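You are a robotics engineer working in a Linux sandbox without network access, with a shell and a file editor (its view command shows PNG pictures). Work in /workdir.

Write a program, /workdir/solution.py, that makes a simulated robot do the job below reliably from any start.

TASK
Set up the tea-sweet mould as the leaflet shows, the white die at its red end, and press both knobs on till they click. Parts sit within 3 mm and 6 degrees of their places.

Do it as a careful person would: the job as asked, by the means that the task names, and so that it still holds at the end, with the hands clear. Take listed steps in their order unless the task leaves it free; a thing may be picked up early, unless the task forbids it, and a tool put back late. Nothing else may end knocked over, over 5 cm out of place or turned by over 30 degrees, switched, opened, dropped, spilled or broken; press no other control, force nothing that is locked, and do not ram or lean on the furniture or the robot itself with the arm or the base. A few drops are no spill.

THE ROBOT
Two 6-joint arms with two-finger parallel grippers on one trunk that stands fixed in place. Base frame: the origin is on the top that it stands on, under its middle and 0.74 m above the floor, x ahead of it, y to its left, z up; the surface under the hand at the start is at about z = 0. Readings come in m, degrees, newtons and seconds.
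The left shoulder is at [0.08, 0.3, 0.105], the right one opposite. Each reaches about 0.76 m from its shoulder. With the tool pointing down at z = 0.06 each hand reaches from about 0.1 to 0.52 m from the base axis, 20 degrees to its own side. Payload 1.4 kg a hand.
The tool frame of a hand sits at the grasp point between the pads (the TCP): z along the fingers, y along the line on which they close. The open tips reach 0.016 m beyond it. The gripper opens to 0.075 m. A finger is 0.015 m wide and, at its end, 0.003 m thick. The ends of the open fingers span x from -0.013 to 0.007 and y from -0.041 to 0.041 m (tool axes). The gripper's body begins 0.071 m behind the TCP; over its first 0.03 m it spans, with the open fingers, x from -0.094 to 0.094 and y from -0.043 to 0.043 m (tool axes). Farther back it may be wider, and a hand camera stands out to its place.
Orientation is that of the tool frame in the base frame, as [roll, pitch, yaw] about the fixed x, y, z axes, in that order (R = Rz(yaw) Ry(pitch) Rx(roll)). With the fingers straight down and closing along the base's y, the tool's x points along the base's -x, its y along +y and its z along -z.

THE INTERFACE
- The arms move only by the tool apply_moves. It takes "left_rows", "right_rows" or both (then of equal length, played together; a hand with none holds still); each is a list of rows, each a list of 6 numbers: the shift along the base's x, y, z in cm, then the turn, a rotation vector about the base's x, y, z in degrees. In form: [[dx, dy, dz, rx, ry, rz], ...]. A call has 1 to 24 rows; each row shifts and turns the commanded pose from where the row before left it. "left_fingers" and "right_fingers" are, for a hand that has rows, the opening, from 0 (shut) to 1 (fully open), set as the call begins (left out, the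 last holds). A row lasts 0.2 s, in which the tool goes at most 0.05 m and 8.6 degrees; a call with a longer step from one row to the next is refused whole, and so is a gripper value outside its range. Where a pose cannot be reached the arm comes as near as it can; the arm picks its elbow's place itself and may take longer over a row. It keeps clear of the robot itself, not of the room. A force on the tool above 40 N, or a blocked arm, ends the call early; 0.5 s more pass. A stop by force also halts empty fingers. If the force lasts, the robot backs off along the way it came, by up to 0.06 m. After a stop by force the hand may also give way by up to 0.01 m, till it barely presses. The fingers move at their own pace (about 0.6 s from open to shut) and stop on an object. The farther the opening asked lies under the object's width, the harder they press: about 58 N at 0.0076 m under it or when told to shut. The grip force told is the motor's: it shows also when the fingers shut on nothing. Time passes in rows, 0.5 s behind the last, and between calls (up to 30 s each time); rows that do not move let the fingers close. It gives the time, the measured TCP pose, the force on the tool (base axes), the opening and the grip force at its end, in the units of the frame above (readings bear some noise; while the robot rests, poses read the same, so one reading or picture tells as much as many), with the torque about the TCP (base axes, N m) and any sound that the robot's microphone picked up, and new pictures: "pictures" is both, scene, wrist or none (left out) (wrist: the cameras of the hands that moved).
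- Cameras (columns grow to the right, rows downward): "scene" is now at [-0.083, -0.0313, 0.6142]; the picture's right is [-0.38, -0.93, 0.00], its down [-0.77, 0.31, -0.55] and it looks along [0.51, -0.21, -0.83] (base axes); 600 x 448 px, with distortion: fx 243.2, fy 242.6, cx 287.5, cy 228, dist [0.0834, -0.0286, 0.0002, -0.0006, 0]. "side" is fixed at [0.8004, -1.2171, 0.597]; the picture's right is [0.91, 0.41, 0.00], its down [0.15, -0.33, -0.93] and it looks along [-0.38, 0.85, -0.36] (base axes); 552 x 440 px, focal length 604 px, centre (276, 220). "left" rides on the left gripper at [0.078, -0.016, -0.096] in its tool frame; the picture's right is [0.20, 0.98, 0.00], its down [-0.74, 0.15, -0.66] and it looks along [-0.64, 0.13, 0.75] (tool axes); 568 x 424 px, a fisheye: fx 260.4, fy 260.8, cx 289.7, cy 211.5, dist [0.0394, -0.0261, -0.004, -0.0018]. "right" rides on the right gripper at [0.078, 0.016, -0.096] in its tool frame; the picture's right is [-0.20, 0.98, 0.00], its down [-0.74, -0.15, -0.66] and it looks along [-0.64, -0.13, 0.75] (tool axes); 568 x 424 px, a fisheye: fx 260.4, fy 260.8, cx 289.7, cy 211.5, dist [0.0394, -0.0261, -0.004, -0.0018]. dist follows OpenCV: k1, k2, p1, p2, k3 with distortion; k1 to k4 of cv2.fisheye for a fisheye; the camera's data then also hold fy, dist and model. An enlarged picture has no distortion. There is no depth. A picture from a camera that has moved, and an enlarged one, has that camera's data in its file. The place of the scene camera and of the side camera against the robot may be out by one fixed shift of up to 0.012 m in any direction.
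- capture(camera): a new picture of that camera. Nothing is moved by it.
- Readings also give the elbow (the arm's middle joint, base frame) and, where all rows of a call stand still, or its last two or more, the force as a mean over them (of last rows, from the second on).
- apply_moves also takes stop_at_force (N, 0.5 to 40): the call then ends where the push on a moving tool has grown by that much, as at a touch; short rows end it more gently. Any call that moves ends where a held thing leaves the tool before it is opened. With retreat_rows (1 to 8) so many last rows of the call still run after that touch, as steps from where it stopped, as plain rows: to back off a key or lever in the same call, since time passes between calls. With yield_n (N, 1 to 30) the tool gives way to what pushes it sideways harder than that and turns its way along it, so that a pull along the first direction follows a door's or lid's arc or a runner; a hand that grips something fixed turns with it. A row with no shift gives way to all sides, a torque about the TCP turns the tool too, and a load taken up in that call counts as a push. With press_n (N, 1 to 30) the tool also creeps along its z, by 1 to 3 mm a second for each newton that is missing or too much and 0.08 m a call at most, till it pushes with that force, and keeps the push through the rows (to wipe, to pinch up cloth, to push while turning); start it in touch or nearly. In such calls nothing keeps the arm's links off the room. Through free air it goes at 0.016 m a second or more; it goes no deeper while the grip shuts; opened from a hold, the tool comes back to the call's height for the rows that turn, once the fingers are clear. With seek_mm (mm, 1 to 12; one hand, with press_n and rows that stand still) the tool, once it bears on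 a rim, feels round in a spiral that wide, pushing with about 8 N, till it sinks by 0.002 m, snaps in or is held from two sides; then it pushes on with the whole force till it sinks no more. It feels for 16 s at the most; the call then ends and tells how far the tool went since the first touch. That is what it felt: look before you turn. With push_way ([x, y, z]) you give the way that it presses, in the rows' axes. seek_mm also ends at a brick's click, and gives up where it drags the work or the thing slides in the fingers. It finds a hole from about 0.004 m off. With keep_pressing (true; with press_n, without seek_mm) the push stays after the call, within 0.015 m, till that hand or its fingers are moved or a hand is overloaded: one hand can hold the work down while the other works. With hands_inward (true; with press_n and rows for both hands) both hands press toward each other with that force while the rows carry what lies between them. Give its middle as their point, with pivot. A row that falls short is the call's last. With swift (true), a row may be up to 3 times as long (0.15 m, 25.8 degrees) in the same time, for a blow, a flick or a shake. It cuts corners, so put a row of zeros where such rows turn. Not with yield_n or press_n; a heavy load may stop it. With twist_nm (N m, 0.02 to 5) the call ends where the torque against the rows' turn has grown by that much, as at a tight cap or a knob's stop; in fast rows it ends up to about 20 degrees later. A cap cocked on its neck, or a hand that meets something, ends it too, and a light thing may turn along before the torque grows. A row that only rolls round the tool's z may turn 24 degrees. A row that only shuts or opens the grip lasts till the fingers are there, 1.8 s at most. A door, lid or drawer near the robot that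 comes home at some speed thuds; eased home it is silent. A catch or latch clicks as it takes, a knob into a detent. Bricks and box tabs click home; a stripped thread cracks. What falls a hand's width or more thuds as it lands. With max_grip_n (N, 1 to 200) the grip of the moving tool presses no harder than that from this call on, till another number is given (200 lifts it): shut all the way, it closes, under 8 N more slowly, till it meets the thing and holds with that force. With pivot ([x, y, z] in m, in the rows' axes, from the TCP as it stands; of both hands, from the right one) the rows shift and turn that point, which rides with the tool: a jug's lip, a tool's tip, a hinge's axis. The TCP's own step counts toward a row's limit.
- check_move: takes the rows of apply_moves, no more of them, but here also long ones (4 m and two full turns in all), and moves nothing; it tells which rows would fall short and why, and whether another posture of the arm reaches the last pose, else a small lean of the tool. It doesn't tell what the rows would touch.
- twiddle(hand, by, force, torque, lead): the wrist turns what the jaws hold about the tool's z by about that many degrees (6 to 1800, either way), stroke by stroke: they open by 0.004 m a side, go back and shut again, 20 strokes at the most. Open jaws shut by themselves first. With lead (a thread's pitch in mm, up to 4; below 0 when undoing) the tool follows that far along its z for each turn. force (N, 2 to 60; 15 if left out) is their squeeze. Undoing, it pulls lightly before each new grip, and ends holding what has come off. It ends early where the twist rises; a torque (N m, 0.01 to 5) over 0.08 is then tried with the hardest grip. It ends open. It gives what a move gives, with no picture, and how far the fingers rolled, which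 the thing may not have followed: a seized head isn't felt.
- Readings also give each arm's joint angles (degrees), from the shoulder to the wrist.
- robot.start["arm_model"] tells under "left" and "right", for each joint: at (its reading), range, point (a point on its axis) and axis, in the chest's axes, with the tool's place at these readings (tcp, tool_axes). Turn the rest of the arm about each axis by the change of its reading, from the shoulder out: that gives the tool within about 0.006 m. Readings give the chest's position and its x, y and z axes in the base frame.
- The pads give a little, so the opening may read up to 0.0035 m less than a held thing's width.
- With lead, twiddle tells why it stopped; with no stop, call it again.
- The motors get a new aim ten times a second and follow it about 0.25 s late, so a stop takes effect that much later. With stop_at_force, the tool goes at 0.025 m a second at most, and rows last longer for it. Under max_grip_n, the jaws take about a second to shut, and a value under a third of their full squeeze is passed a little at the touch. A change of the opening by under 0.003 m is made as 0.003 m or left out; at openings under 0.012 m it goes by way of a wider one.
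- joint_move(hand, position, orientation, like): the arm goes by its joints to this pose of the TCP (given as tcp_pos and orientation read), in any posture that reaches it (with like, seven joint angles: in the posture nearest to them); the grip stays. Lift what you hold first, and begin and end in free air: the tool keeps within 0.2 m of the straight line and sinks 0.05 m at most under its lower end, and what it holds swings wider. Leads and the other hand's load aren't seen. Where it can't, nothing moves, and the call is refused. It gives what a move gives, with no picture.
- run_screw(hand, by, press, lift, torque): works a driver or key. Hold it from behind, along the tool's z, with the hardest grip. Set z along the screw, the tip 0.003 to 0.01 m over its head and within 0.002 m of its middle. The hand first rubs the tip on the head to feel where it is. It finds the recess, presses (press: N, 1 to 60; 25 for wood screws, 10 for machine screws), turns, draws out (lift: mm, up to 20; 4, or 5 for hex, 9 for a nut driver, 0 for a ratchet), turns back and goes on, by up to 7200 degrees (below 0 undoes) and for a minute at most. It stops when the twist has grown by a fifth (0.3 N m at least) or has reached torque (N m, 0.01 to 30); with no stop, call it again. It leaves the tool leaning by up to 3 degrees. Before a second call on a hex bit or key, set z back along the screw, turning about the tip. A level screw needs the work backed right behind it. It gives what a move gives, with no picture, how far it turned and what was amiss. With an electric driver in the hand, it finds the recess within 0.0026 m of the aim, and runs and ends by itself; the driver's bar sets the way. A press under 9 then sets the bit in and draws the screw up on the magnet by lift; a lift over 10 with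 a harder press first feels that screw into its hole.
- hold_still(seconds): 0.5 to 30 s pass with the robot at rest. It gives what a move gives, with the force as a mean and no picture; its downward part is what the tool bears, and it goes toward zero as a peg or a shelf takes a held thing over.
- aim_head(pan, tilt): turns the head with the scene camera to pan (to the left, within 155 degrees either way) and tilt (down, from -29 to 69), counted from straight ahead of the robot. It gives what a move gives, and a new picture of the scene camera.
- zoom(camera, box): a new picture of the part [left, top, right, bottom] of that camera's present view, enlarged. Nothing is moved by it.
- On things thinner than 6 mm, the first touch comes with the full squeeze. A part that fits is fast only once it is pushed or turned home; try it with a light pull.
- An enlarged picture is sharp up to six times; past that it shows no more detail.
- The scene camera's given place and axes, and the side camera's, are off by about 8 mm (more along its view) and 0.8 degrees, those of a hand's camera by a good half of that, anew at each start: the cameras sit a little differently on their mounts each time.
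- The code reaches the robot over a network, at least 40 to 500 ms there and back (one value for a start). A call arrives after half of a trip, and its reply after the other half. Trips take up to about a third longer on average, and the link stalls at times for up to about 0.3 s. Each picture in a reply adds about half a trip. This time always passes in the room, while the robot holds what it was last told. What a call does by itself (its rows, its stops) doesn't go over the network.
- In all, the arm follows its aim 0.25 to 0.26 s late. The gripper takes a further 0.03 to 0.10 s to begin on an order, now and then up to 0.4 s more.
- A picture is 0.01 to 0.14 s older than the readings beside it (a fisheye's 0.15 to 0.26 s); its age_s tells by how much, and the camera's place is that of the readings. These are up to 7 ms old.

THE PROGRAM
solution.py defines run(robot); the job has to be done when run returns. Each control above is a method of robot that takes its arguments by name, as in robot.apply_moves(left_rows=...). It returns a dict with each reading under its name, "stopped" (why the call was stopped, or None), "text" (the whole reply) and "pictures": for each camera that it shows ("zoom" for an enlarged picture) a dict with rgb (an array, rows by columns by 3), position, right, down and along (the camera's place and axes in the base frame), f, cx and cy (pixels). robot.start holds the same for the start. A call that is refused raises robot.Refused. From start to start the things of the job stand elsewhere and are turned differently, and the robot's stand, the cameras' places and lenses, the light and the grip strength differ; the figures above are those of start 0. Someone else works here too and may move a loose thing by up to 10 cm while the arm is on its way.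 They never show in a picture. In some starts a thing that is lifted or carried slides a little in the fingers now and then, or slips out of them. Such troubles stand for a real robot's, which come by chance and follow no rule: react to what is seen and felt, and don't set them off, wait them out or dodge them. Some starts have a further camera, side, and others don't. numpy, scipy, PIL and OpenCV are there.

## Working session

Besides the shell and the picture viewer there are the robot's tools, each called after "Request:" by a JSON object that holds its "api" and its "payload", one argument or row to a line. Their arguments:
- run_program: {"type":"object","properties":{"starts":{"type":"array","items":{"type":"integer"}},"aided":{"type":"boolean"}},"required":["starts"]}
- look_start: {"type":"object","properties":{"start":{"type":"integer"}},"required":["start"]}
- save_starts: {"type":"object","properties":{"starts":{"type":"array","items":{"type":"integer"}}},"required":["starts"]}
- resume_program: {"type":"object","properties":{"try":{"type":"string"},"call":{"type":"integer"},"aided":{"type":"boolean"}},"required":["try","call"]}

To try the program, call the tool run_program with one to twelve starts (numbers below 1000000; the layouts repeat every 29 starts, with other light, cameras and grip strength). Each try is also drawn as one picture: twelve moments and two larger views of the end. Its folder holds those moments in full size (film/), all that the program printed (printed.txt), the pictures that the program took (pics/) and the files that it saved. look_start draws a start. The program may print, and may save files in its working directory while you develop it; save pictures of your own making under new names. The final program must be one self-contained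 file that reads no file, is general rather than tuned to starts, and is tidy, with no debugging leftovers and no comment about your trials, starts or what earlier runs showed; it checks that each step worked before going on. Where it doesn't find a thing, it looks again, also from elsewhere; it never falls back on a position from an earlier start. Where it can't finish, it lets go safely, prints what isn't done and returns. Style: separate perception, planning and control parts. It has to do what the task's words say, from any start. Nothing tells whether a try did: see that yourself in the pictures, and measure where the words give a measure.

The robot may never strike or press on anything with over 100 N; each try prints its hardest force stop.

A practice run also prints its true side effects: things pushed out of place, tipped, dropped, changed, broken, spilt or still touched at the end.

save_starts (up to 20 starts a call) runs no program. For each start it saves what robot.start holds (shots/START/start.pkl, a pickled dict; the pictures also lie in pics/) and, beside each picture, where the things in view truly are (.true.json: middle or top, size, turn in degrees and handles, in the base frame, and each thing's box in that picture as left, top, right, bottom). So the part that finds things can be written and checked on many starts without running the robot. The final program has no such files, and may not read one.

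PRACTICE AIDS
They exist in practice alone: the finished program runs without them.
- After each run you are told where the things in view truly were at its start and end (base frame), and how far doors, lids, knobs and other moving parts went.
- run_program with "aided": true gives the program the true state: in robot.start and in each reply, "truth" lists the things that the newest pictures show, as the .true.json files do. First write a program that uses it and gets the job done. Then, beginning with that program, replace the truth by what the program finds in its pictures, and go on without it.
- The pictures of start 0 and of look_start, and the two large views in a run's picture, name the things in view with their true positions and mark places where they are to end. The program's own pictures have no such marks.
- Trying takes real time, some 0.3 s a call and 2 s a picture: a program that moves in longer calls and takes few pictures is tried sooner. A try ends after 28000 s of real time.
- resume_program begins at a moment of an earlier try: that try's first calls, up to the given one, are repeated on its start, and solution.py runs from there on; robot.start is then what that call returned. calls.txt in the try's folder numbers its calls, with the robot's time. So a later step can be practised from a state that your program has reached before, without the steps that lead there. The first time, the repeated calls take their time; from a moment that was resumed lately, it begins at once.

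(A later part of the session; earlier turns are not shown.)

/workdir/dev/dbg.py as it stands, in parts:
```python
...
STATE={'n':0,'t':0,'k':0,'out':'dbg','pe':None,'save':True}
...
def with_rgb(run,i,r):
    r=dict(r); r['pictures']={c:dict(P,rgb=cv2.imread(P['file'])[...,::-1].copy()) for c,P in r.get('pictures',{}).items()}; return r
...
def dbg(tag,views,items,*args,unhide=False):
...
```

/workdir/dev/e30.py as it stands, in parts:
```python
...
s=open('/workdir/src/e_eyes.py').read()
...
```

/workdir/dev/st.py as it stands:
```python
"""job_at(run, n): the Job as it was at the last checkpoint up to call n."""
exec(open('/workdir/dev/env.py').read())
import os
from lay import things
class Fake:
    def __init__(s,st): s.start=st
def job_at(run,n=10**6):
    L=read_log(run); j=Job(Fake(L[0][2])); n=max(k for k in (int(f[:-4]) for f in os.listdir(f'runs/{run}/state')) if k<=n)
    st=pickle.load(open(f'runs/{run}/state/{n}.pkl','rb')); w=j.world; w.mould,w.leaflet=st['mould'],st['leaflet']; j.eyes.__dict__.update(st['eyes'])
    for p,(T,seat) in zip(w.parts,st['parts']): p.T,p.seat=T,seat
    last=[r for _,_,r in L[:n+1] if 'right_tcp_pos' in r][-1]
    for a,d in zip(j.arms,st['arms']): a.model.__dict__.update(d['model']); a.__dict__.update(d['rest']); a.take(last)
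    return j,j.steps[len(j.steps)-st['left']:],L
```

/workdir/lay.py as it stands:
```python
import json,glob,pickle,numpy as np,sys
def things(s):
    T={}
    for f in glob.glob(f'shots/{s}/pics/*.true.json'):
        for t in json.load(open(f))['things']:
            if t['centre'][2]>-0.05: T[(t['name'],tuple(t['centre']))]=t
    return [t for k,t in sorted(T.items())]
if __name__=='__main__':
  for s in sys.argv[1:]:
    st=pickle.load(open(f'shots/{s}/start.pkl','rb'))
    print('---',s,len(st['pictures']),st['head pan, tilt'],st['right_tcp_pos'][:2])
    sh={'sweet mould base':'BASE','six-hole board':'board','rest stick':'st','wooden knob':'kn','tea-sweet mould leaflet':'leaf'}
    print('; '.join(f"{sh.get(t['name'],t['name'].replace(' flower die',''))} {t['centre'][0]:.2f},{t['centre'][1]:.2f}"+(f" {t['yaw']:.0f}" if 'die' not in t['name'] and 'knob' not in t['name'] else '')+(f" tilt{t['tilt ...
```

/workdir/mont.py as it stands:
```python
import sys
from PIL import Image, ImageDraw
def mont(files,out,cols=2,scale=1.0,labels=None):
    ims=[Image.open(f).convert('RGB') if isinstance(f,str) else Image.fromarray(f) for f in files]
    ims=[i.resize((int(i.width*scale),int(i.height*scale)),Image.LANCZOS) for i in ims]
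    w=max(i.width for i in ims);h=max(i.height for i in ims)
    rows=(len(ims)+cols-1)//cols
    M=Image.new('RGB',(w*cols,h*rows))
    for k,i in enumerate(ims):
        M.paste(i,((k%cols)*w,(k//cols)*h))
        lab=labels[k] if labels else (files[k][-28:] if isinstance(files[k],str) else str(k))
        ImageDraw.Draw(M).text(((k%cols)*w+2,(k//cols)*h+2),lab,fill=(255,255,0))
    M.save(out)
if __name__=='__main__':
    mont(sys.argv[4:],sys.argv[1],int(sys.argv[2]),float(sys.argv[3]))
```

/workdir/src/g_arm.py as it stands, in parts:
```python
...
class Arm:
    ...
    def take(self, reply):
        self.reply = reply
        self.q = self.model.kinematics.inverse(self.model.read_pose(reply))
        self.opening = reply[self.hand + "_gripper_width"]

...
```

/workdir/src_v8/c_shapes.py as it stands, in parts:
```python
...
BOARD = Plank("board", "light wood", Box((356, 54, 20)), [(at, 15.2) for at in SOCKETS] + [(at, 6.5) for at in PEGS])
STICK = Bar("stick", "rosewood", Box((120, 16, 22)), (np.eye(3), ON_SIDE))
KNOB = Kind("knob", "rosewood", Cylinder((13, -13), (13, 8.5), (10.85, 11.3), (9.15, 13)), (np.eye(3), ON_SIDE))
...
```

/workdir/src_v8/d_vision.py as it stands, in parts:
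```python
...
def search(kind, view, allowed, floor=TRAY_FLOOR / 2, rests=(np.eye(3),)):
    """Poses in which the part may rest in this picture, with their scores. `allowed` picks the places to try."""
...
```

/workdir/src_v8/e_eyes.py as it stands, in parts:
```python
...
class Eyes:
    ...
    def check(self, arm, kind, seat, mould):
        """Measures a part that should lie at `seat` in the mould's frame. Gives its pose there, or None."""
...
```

View /workdir/v/m.png

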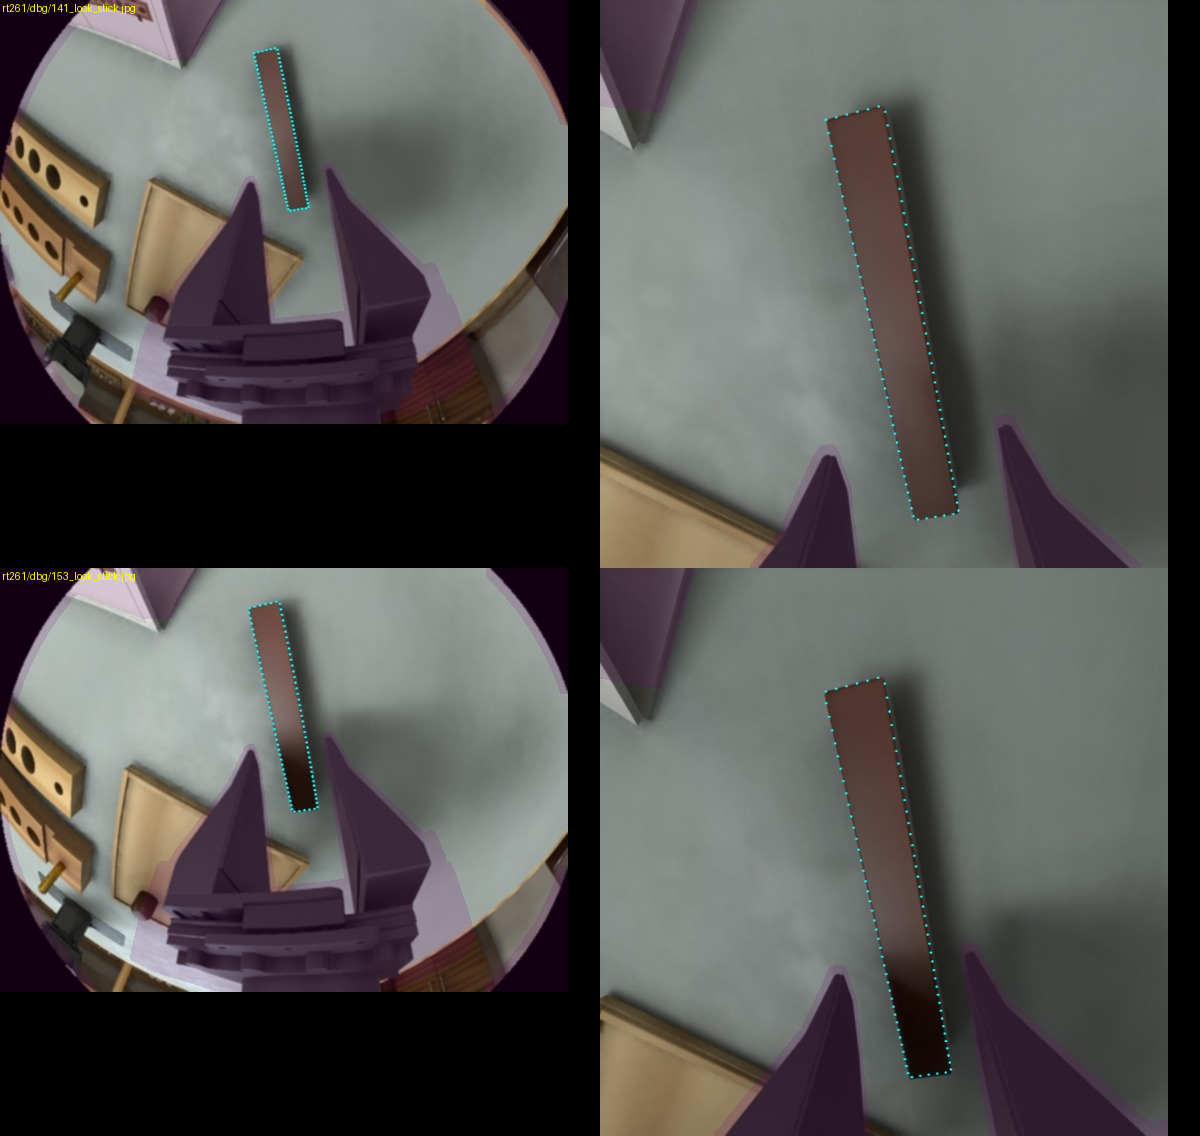

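```bash
cd /workdir; grep -h "\] check " runs/0{19,20,21,22,24,25,33}*/dbg.txt | python -c "
import sys,re,collections,numpy as np
D=collections.defaultdict(list)
for l in sys.stdin:
    m=re.search(r'check (.*?): \((\d+), (\d+)\) \((\d+), (\d+)\) \[(.*?)\] \[(.*?)\]',l)
    D[m[1]].append((int(m[2])/max(int(m[3]),1),float(m[7]),int(m[2])))
for k,v in D.items():
    v=np.array(v); print(k,len(v),'match',np.sort(v[:,0])[:6].round(2),'colour',np.sort(v[:,1])[:8].round(2),np.median(v[:,1]))
"; grep -n "def colour_match" -A22 src/d_vision.py; cat dev/q12.py
```

```text
stick 92 match [0.76 0.79 0.79 0.79 0.8  0.81] colour [0.13 0.14 0.14 0.14 0.15 0.15 0.15 0.15] 0.835
white die 16 match [0.86 0.88 0.89 0.89 0.89 0.9 ] colour [0.34 0.45 0.47 0.53 0.58 0.59 0.59 0.6 ] 0.6
yellow die 16 match [0.89 0.92 0.92 0.93 0.93 0.93] colour [0.73 0.75 0.75 0.75 0.75 0.77 0.77 0.77] 0.78
green die 15 match [0.87 0.92 0.93 0.94 0.95 0.95] colour [0.62 0.72 0.72 0.73 0.73 0.73 0.73 0.73] 0.73
pink die 15 match [0.88 0.91 0.92 0.92 0.94 0.95] colour [0.64 0.64 0.66 0.66 0.67 0.67 0.68 0.68] 0.68
blue die 14 match [0.77 0.92 0.93 0.95 0.96 0.96] colour [0.65 0.71 0.73 0.73 0.73 0.74 0.74 0.74] 0.74
black die 14 match [0.79 0.81 0.81 0.85 0.86 0.87] colour [0.47 0.49 0.49 0.5  0.54 0.55 0.55 0.56] 0.555
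board 13 match [0.94 0.97 0.97 0.97 0.98 0.98] colour [0.4  0.5  0.55 0.56 0.57 0.58 0.6  0.61] 0.6
223:def colour_match(kind, view, T, shifts=np.zeros((1, 3))):
224-    """For the part at each shift of T, up to 1: how well its colour fills its outline and ends there."""
225-    share = view.share(kind.colour)
226-    means = []
227-    for probes, least in zip(kind.probes(apply(inv(T), view.eye)), (0.75, 0.6)):
228-        pixels = view.project(apply(T, probes) + shifts[:, None])
229-        shown = view.shows(pixels)
230-        means.append((view.lookup(share, pixels) * shown).sum(1) / np.maximum(shown.sum(1), least * len(probes)))
231-    return means[0] * (1 - means[1]) ** 1.5
232-
233-
234-def relief(view, face):
235-    """How much fine detail the middle of a face with this pose shows, or None if it is not well in view."""
236-    steps = np.arange(-12, 12.1, 0.4) * MM
237-    grid = np.stack(np.meshgrid(steps, steps, 0.0), -1)[:, :, 0]
238-    pixels, middle = view.project(apply(face, grid)), np.linalg.norm(grid, axis=2) < 7 * MM
239-    if unit(apply(inv(face), view.eye))[2] < 0.35 or view.shows(pixels[middle]).mean() < 0.9:
240-        return None
241-    light = np.log(view.lookup(cv2.GaussianBlur(view.image.mean(2), (0, 0), 1.0), pixels) + 60)
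242-    return np.percentile(abs(cv2.GaussianBlur(light, (0, 0), 0.8) - cv2.GaussianBlur(light, (0, 0), 2))[middle], 85)
243-
244-
245-def search(kind, view, allowed, floor=TRAY_FLOOR / 2, rests=(np.eye(3),)):
exec(open('/workdir/dev/st.py').read())
import glob,re
rows=[]
for d in sorted(glob.glob('runs/01[68]_*')+glob.glob('runs/02[0-9]_*')):
    run=d[5:]
    try: L=read_log(run); job,_,_=job_at(run)
    except Exception as e: continue
    if 'truth' not in L[0][2] or L[0][2]['t']>1: continue
    txt=open(d+'/dbg.txt').read(); slides=re.findall(r'slide: (\S+)',txt); checks=re.findall(r'check stick: .*?\[\s*(\S+)',txt); cen=re.findall(r'centre: (\S+)',txt)
    T=L[-1][2].get('truth',[]); b=[t for t in T if 'mould base' in t['name']]
    if not b: continue
    b=b[0]; M=job.world.mould; out=[]
    for p in job.world.seated(STICK):
        ss=[t for t in T if 'stick' in t['name']]
        if not ss: continue
        t=min(ss,key=lambda t:np.linalg.norm(np.array(t['centre'])-p.T[:3,3])); ax=p.T[:3,0]; a=np.radians(b['yaw']); n=np.array([-np.sin(a),np.cos(a),0]); n*=np.sign(n@ax)
        yaw=yaw_of(M)-np.arctan2(*(job.arms[0].model.stand[1::-1,0]))*0
        tr=(np.array(t['centre'])-b['centre'])@n*1000; me=(p.seat[:3,3]*(0,1,0))@p.seat[:3,0]*1000; out.append((round(tr,1),round(me,1))); rows.append((tr,me))
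    print(run,out,'slides',slides,'checks',checks[:2],'centre',cen)
r=np.array(rows); print(r.mean(0),r.std(0),np.std(r[:,0]-r[:,1]),np.corrcoef(r.T))grep: runs/022*/dbg.txt: No such file or directory
```

```bash
cd /workdir; cat dev/env.py; cat > dev/q18.py <<'E'
"""check() on pictures of empty seats."""
exec(open('/workdir/dev/st.py').read())
import re,glob
STATE['out']='v/q18'; STATE['save']=False
class Still:
    def __init__(s,run,L,i): s.run,s.L,s.i=run,L,i
    def capture(s,camera): return with_rgb(s.run,s.i-1,s.L[s.i-1][2])
    def zoom(s,**k): return with_rgb(s.run,s.i,s.L[s.i][2])
for run in sys.argv[1:]:
    txt=open(f'runs/{run}/dbg.txt').read()
    for n,name in re.findall(r'\[(\d+) \d+s\] check (.*?):',txt):
        n=int(n)
        try: j,left,L=job_at(run,n)
        except ValueError: continue
        if not left or left[0].kind in (STICK,BOARD,KNOB): continue
        hand=L[n-1][1]['camera']; arm=[a for a in j.arms if a.hand==hand][0]; j.eyes.robot=Still(run,L,n)
        st=left[0]; r=j.eyes.check(arm,st.kind,st.seat,j.world.mould); print('   ->',run,st.title,r is not None)
E
python dev/q18.py 021_start249 021_start250 021_start242 2>&1 | grep -v misplaced | cut -c1-200; cat > /tmp/t.py <<'E'
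exec(open('/workdir/dev/q18.py').read().split('for run in')[0])
run='033_start261'; j,left,L=job_at(run,161); j.eyes.robot=Still(run,L,161); a=j.arms[0]; a.take(L[159][2])
print(j.eyes.check(a,STICK,left[0].seat,j.world.mould))
E
python /tmp/t.py
```

```text
import sys,glob,pickle,time
sys.path.insert(0,'/workdir'); sys.path.insert(0,'/workdir/dev')
from dbg import *
STATE["out"]="/workdir/v/dbg"
for _f in sorted(glob.glob('/workdir/src/*.py')): exec(compile(''.join(l if '#FINAL' not in l else '\n' for l in open(_f)),_f,'exec'))
from mont import mont
np.set_printoptions(linewidth=200,suppress=True,precision=2)
S6=np.array([1e3]*3+[180/np.pi]*3)
def load(run):
    L=pickle.load(open(f'/workdir/runs/{run}/log.pkl','rb')); out=[]; last=None
    for n,k,r in L:
        if 'right_tcp_pos' in r: last=r
        for c,P in r.get('pictures',{}).items(): out.append((k.get('camera',c),c=='zoom',P,last,n))
    return L,out
def overlay(v,items,sc=1.5,crop=None):
    im=np.clip(v.image-4,0,255); im=np.where((v.hidden>0)[...,None],im*.75+[30,0,30],im).astype(np.uint8); im=cv2.resize(im,None,fx=sc,fy=sc,interpolation=cv2.INTER_CUBIC)
    for shape,T in items:
        for q in project_edges(v,T,shape)[1]: cv2.circle(im,tuple((((q+.5)*sc-.5)*8).round().astype(int).tolist()),6,(0,255,255),-1,cv2.LINE_AA,3)
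    if crop is not None: im=im[int(crop[1]*sc):int(crop[3]*sc),int(crop[0]*sc):int(crop[2]*sc)]
    return im
PAL={"table":(90,130,130),"white":(255,255,255),"black":(0,0,0),"blue":(0,0,255),"green":(0,220,0),"pink":(255,130,220),"yellow":(255,255,0),"rosewood":(130,0,40),"tray wood":(90,60,20),"mould wood":(230,120,30),"light wood":(230,200,130),"red":(255,0,0)}
def classes(v): return sum(v.share(c)[...,None]*np.array(PAL[c]) for c in COLOURS).astype(np.uint8)
[0 0s] check white die: (4, 10) (593, 723) [ 0.02  0.07  0.    0.04 -0.01  0.  ] [0.]
   -> 021_start249 white die False
[0 0s] check yellow die: (28, 64) (387, 458) [ 0.84  0.    0.94 -0.    0.28 -0.  ] [0.04]
   -> 021_start249 yellow die False
[0 0s] check green die: (24, 65) (384, 476) [ 0.77  0.16  0.67 -0.03  0.29  0.  ] [0.]
   -> 021_start249 green die False
[0 0s] check pink die: (36, 108) (414, 473) [-1.34 -0.71 -1.83  0.13 -0.45 -0.01] [0.]
   -> 021_start249 pink die False
[0 0s] check blue die: (23, 115) (624, 718) [-0.31  0.23  0.39 -0.07 -0.12 -0.  ] [0.]
   -> 021_start249 blue die False
[0 0s] check black die: (56, 122) (384, 447) [-0.73 -0.09 -0.91 -0.33 -0.01  0.01] [0.03]
   -> 021_start249 black die True
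[0 0s] check white die: (4, 7) (656, 731) [ 0.13  0.35  0.    0.02 -0.01 -0.  ] [0.]
   -> 021_start250 white die False
[0 0s] check yellow die: (39, 91) (501, 577) [-0.23 -0.26 -0.31  0.29 -0.13 -0.01] [0.05]
   -> 021_start250 yellow die False
[0 0s] check green die: (21, 95) (546, 618) [-0.17 -0.27  0.08 -0.    0.09 -0.01] [0.]
   -> 021_start250 green die False
[0 0s] check pink die: (89, 124) (401, 468) [ 4.74  3.09 -8.04 -0.02  0.85  0.76] [0.]
   -> 021_start250 pink die True
[0 0s] mould moved?: (402, 550) (401, 550) [-0.09 -0.06  0.66  0.14  0.11  0.01]
[0 0s] check blue die: (30, 93) (402, 550) [-0.08 -0.03  0.15 -0.03 -0.    0.01] [0.]
   -> 021_start250 blue die False
[0 0s] check black die: (37, 90) (353, 448) [-0.28 -1.02 -0.43 -0.22  0.09 -0.  ] [0.02]
   -> 021_start250 black die False
[0 0s] check white die: (4, 6) (634, 713) [ 0.16  0.55  0.    0.04 -0.01  0.  ] [0.]
   -> 021_start242 white die False
[0 0s] check yellow die: (23, 66) (429, 472) [-0.31 -0.48 -0.2  -0.07  0.2  -0.  ] [0.08]
   -> 021_start242 yellow die False
[0 0s] check green die: (34, 105) (530, 633) [ 0.49  0.28  0.69 -0.14  0.27 -0.  ] [0.]
   -> 021_start242 green die False
[0 0s] check pink die: (20, 114) (562, 654) [ 0.08 -0.15 -0.03  0.24  0.02 -0.01] [0.]
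   -> 021_start242 pink die False
[0 0s] check blue die: (59, 114) (667, 746) [-0.55  0.5   0.74 -0.06  0.08 -0.  ] [0.]
   -> 021_start242 blue die True
[0 0s] check black die: (57, 138) (500, 578) [-1.03 -0.61 -2.43  0.08  0.86 -0.01] [0.01]
   -> 021_start242 black die False
[0 0s] check stick: (85, 128) (463, 504) [-0.02  1.53 -0.01 -0.14  0.14 -0.01] [0.03]
[[ 0.   -1.   -0.    0.13]
 [ 1.    0.    0.   -0.  ]
 [-0.   -0.    1.    0.03]
 [ 0.    0.    0.    1.  ]]
```

```bash
cd /workdir; grep -h -A1 "\] check stick" runs/0{16,18,19,20,21,24,25,33,34}*/dbg.txt | python -c "
import sys,re,numpy as np
L=sys.stdin.read().splitlines(); A=[];B=[]
for l,nx in zip(L,L[1:]):
    m=re.search(r'check (.*?): \((\d+), (\d+)\) \((\d+), (\d+)\) \[(.*?)\] \[(.*?)\]',l)
    if m: (B if 'slide' in nx else A).append(float(m[7]))
print(sorted(A)[:20],len(A)); print(sorted(B)[:10],len(B))
"; grep -h "\] check .*die" runs/0{16,18,19,20,21,24,25}*/dbg.txt | awk '{print $NF, $4}' | sort | head -8
```

```text
[0.14, 0.14, 0.14, 0.15, 0.15, 0.15, 0.15, 0.15, 0.15, 0.15, 0.15, 0.15, 0.15, 0.15, 0.15, 0.15, 0.27, 0.36, 0.45, 0.49] 114
[0.13, 0.15, 0.16, 0.19, 0.19, 0.19, 0.19, 0.19, 0.19, 0.19] 25
[0.34] white
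[0.41] white
[0.42] black
[0.43] white
[0.45] white
[0.46] black
[0.47] black
[0.47] white
```

```bash
cd /workdir; ls; wc -l src/*.py; cat dev/stop.txt; ls dev
```

```text
build.py
dev
lay.py
mont.py
pics
runs
shots
solution.py
src
src_v1
src_v2
src_v3
src_v4
src_v5
src_v6
src_v7
src_v8
start0
v
   110 src/a_geometry.py
   102 src/b_kinematics.py
   391 src/c_shapes.py
   275 src/d_vision.py
   452 src/e_eyes.py
   435 src/f_planner.py
   148 src/g_arm.py
   450 src/h_job.py
  2363 total
9
D.pkl
V0.pkl
V1.pkl
__pycache__
cal.pkl
calls.py
dbg.py
drop.txt
e30.py
e31.py
e40.py
e41.py
e42.py
e43.py
e44.py
e50.py
ed.py
env.py
exp_self.py
heads.pkl
k1.py
k2.py
keep011.pkl
looks.py
m0.py
peek.txt
q1.py
q10.py
q11.py
q12.py
q13.py
q14.py
q15.py
q16.py
q17.py
q18.py
q2.py
q3.py
q4.py
q5.py
q6.py
q7.py
q8.py
q9.py
rec.py
resume.txt
rp.py
selfB.pkl
st.py
stop.txt
sumr.py
t1.py
t2.py
t3.py
t4.py
t5.py
t6.py
t7.py
t8.py
t9.py
tr.py
u1.py
u2.py
u3.py
u4.py
u5.py
u6.py
u7.py
u8.py
u9.py
w1.py
w10.py
w11.py
w12.py
w13.py
w2.py
w3.py
w4.py
w5.py
w6.py
w7.py
w8.py
w9.py
x1.py
x2.py
x3.py
x4.py
x5.py
y1.py
y2.py
y3.py
y4.py
z1.py
z10.py
z11.py
z12.py
z2.py
z3.py
z4.py
z5.py
z6.py
z7.py
z8.py
z9.py
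```

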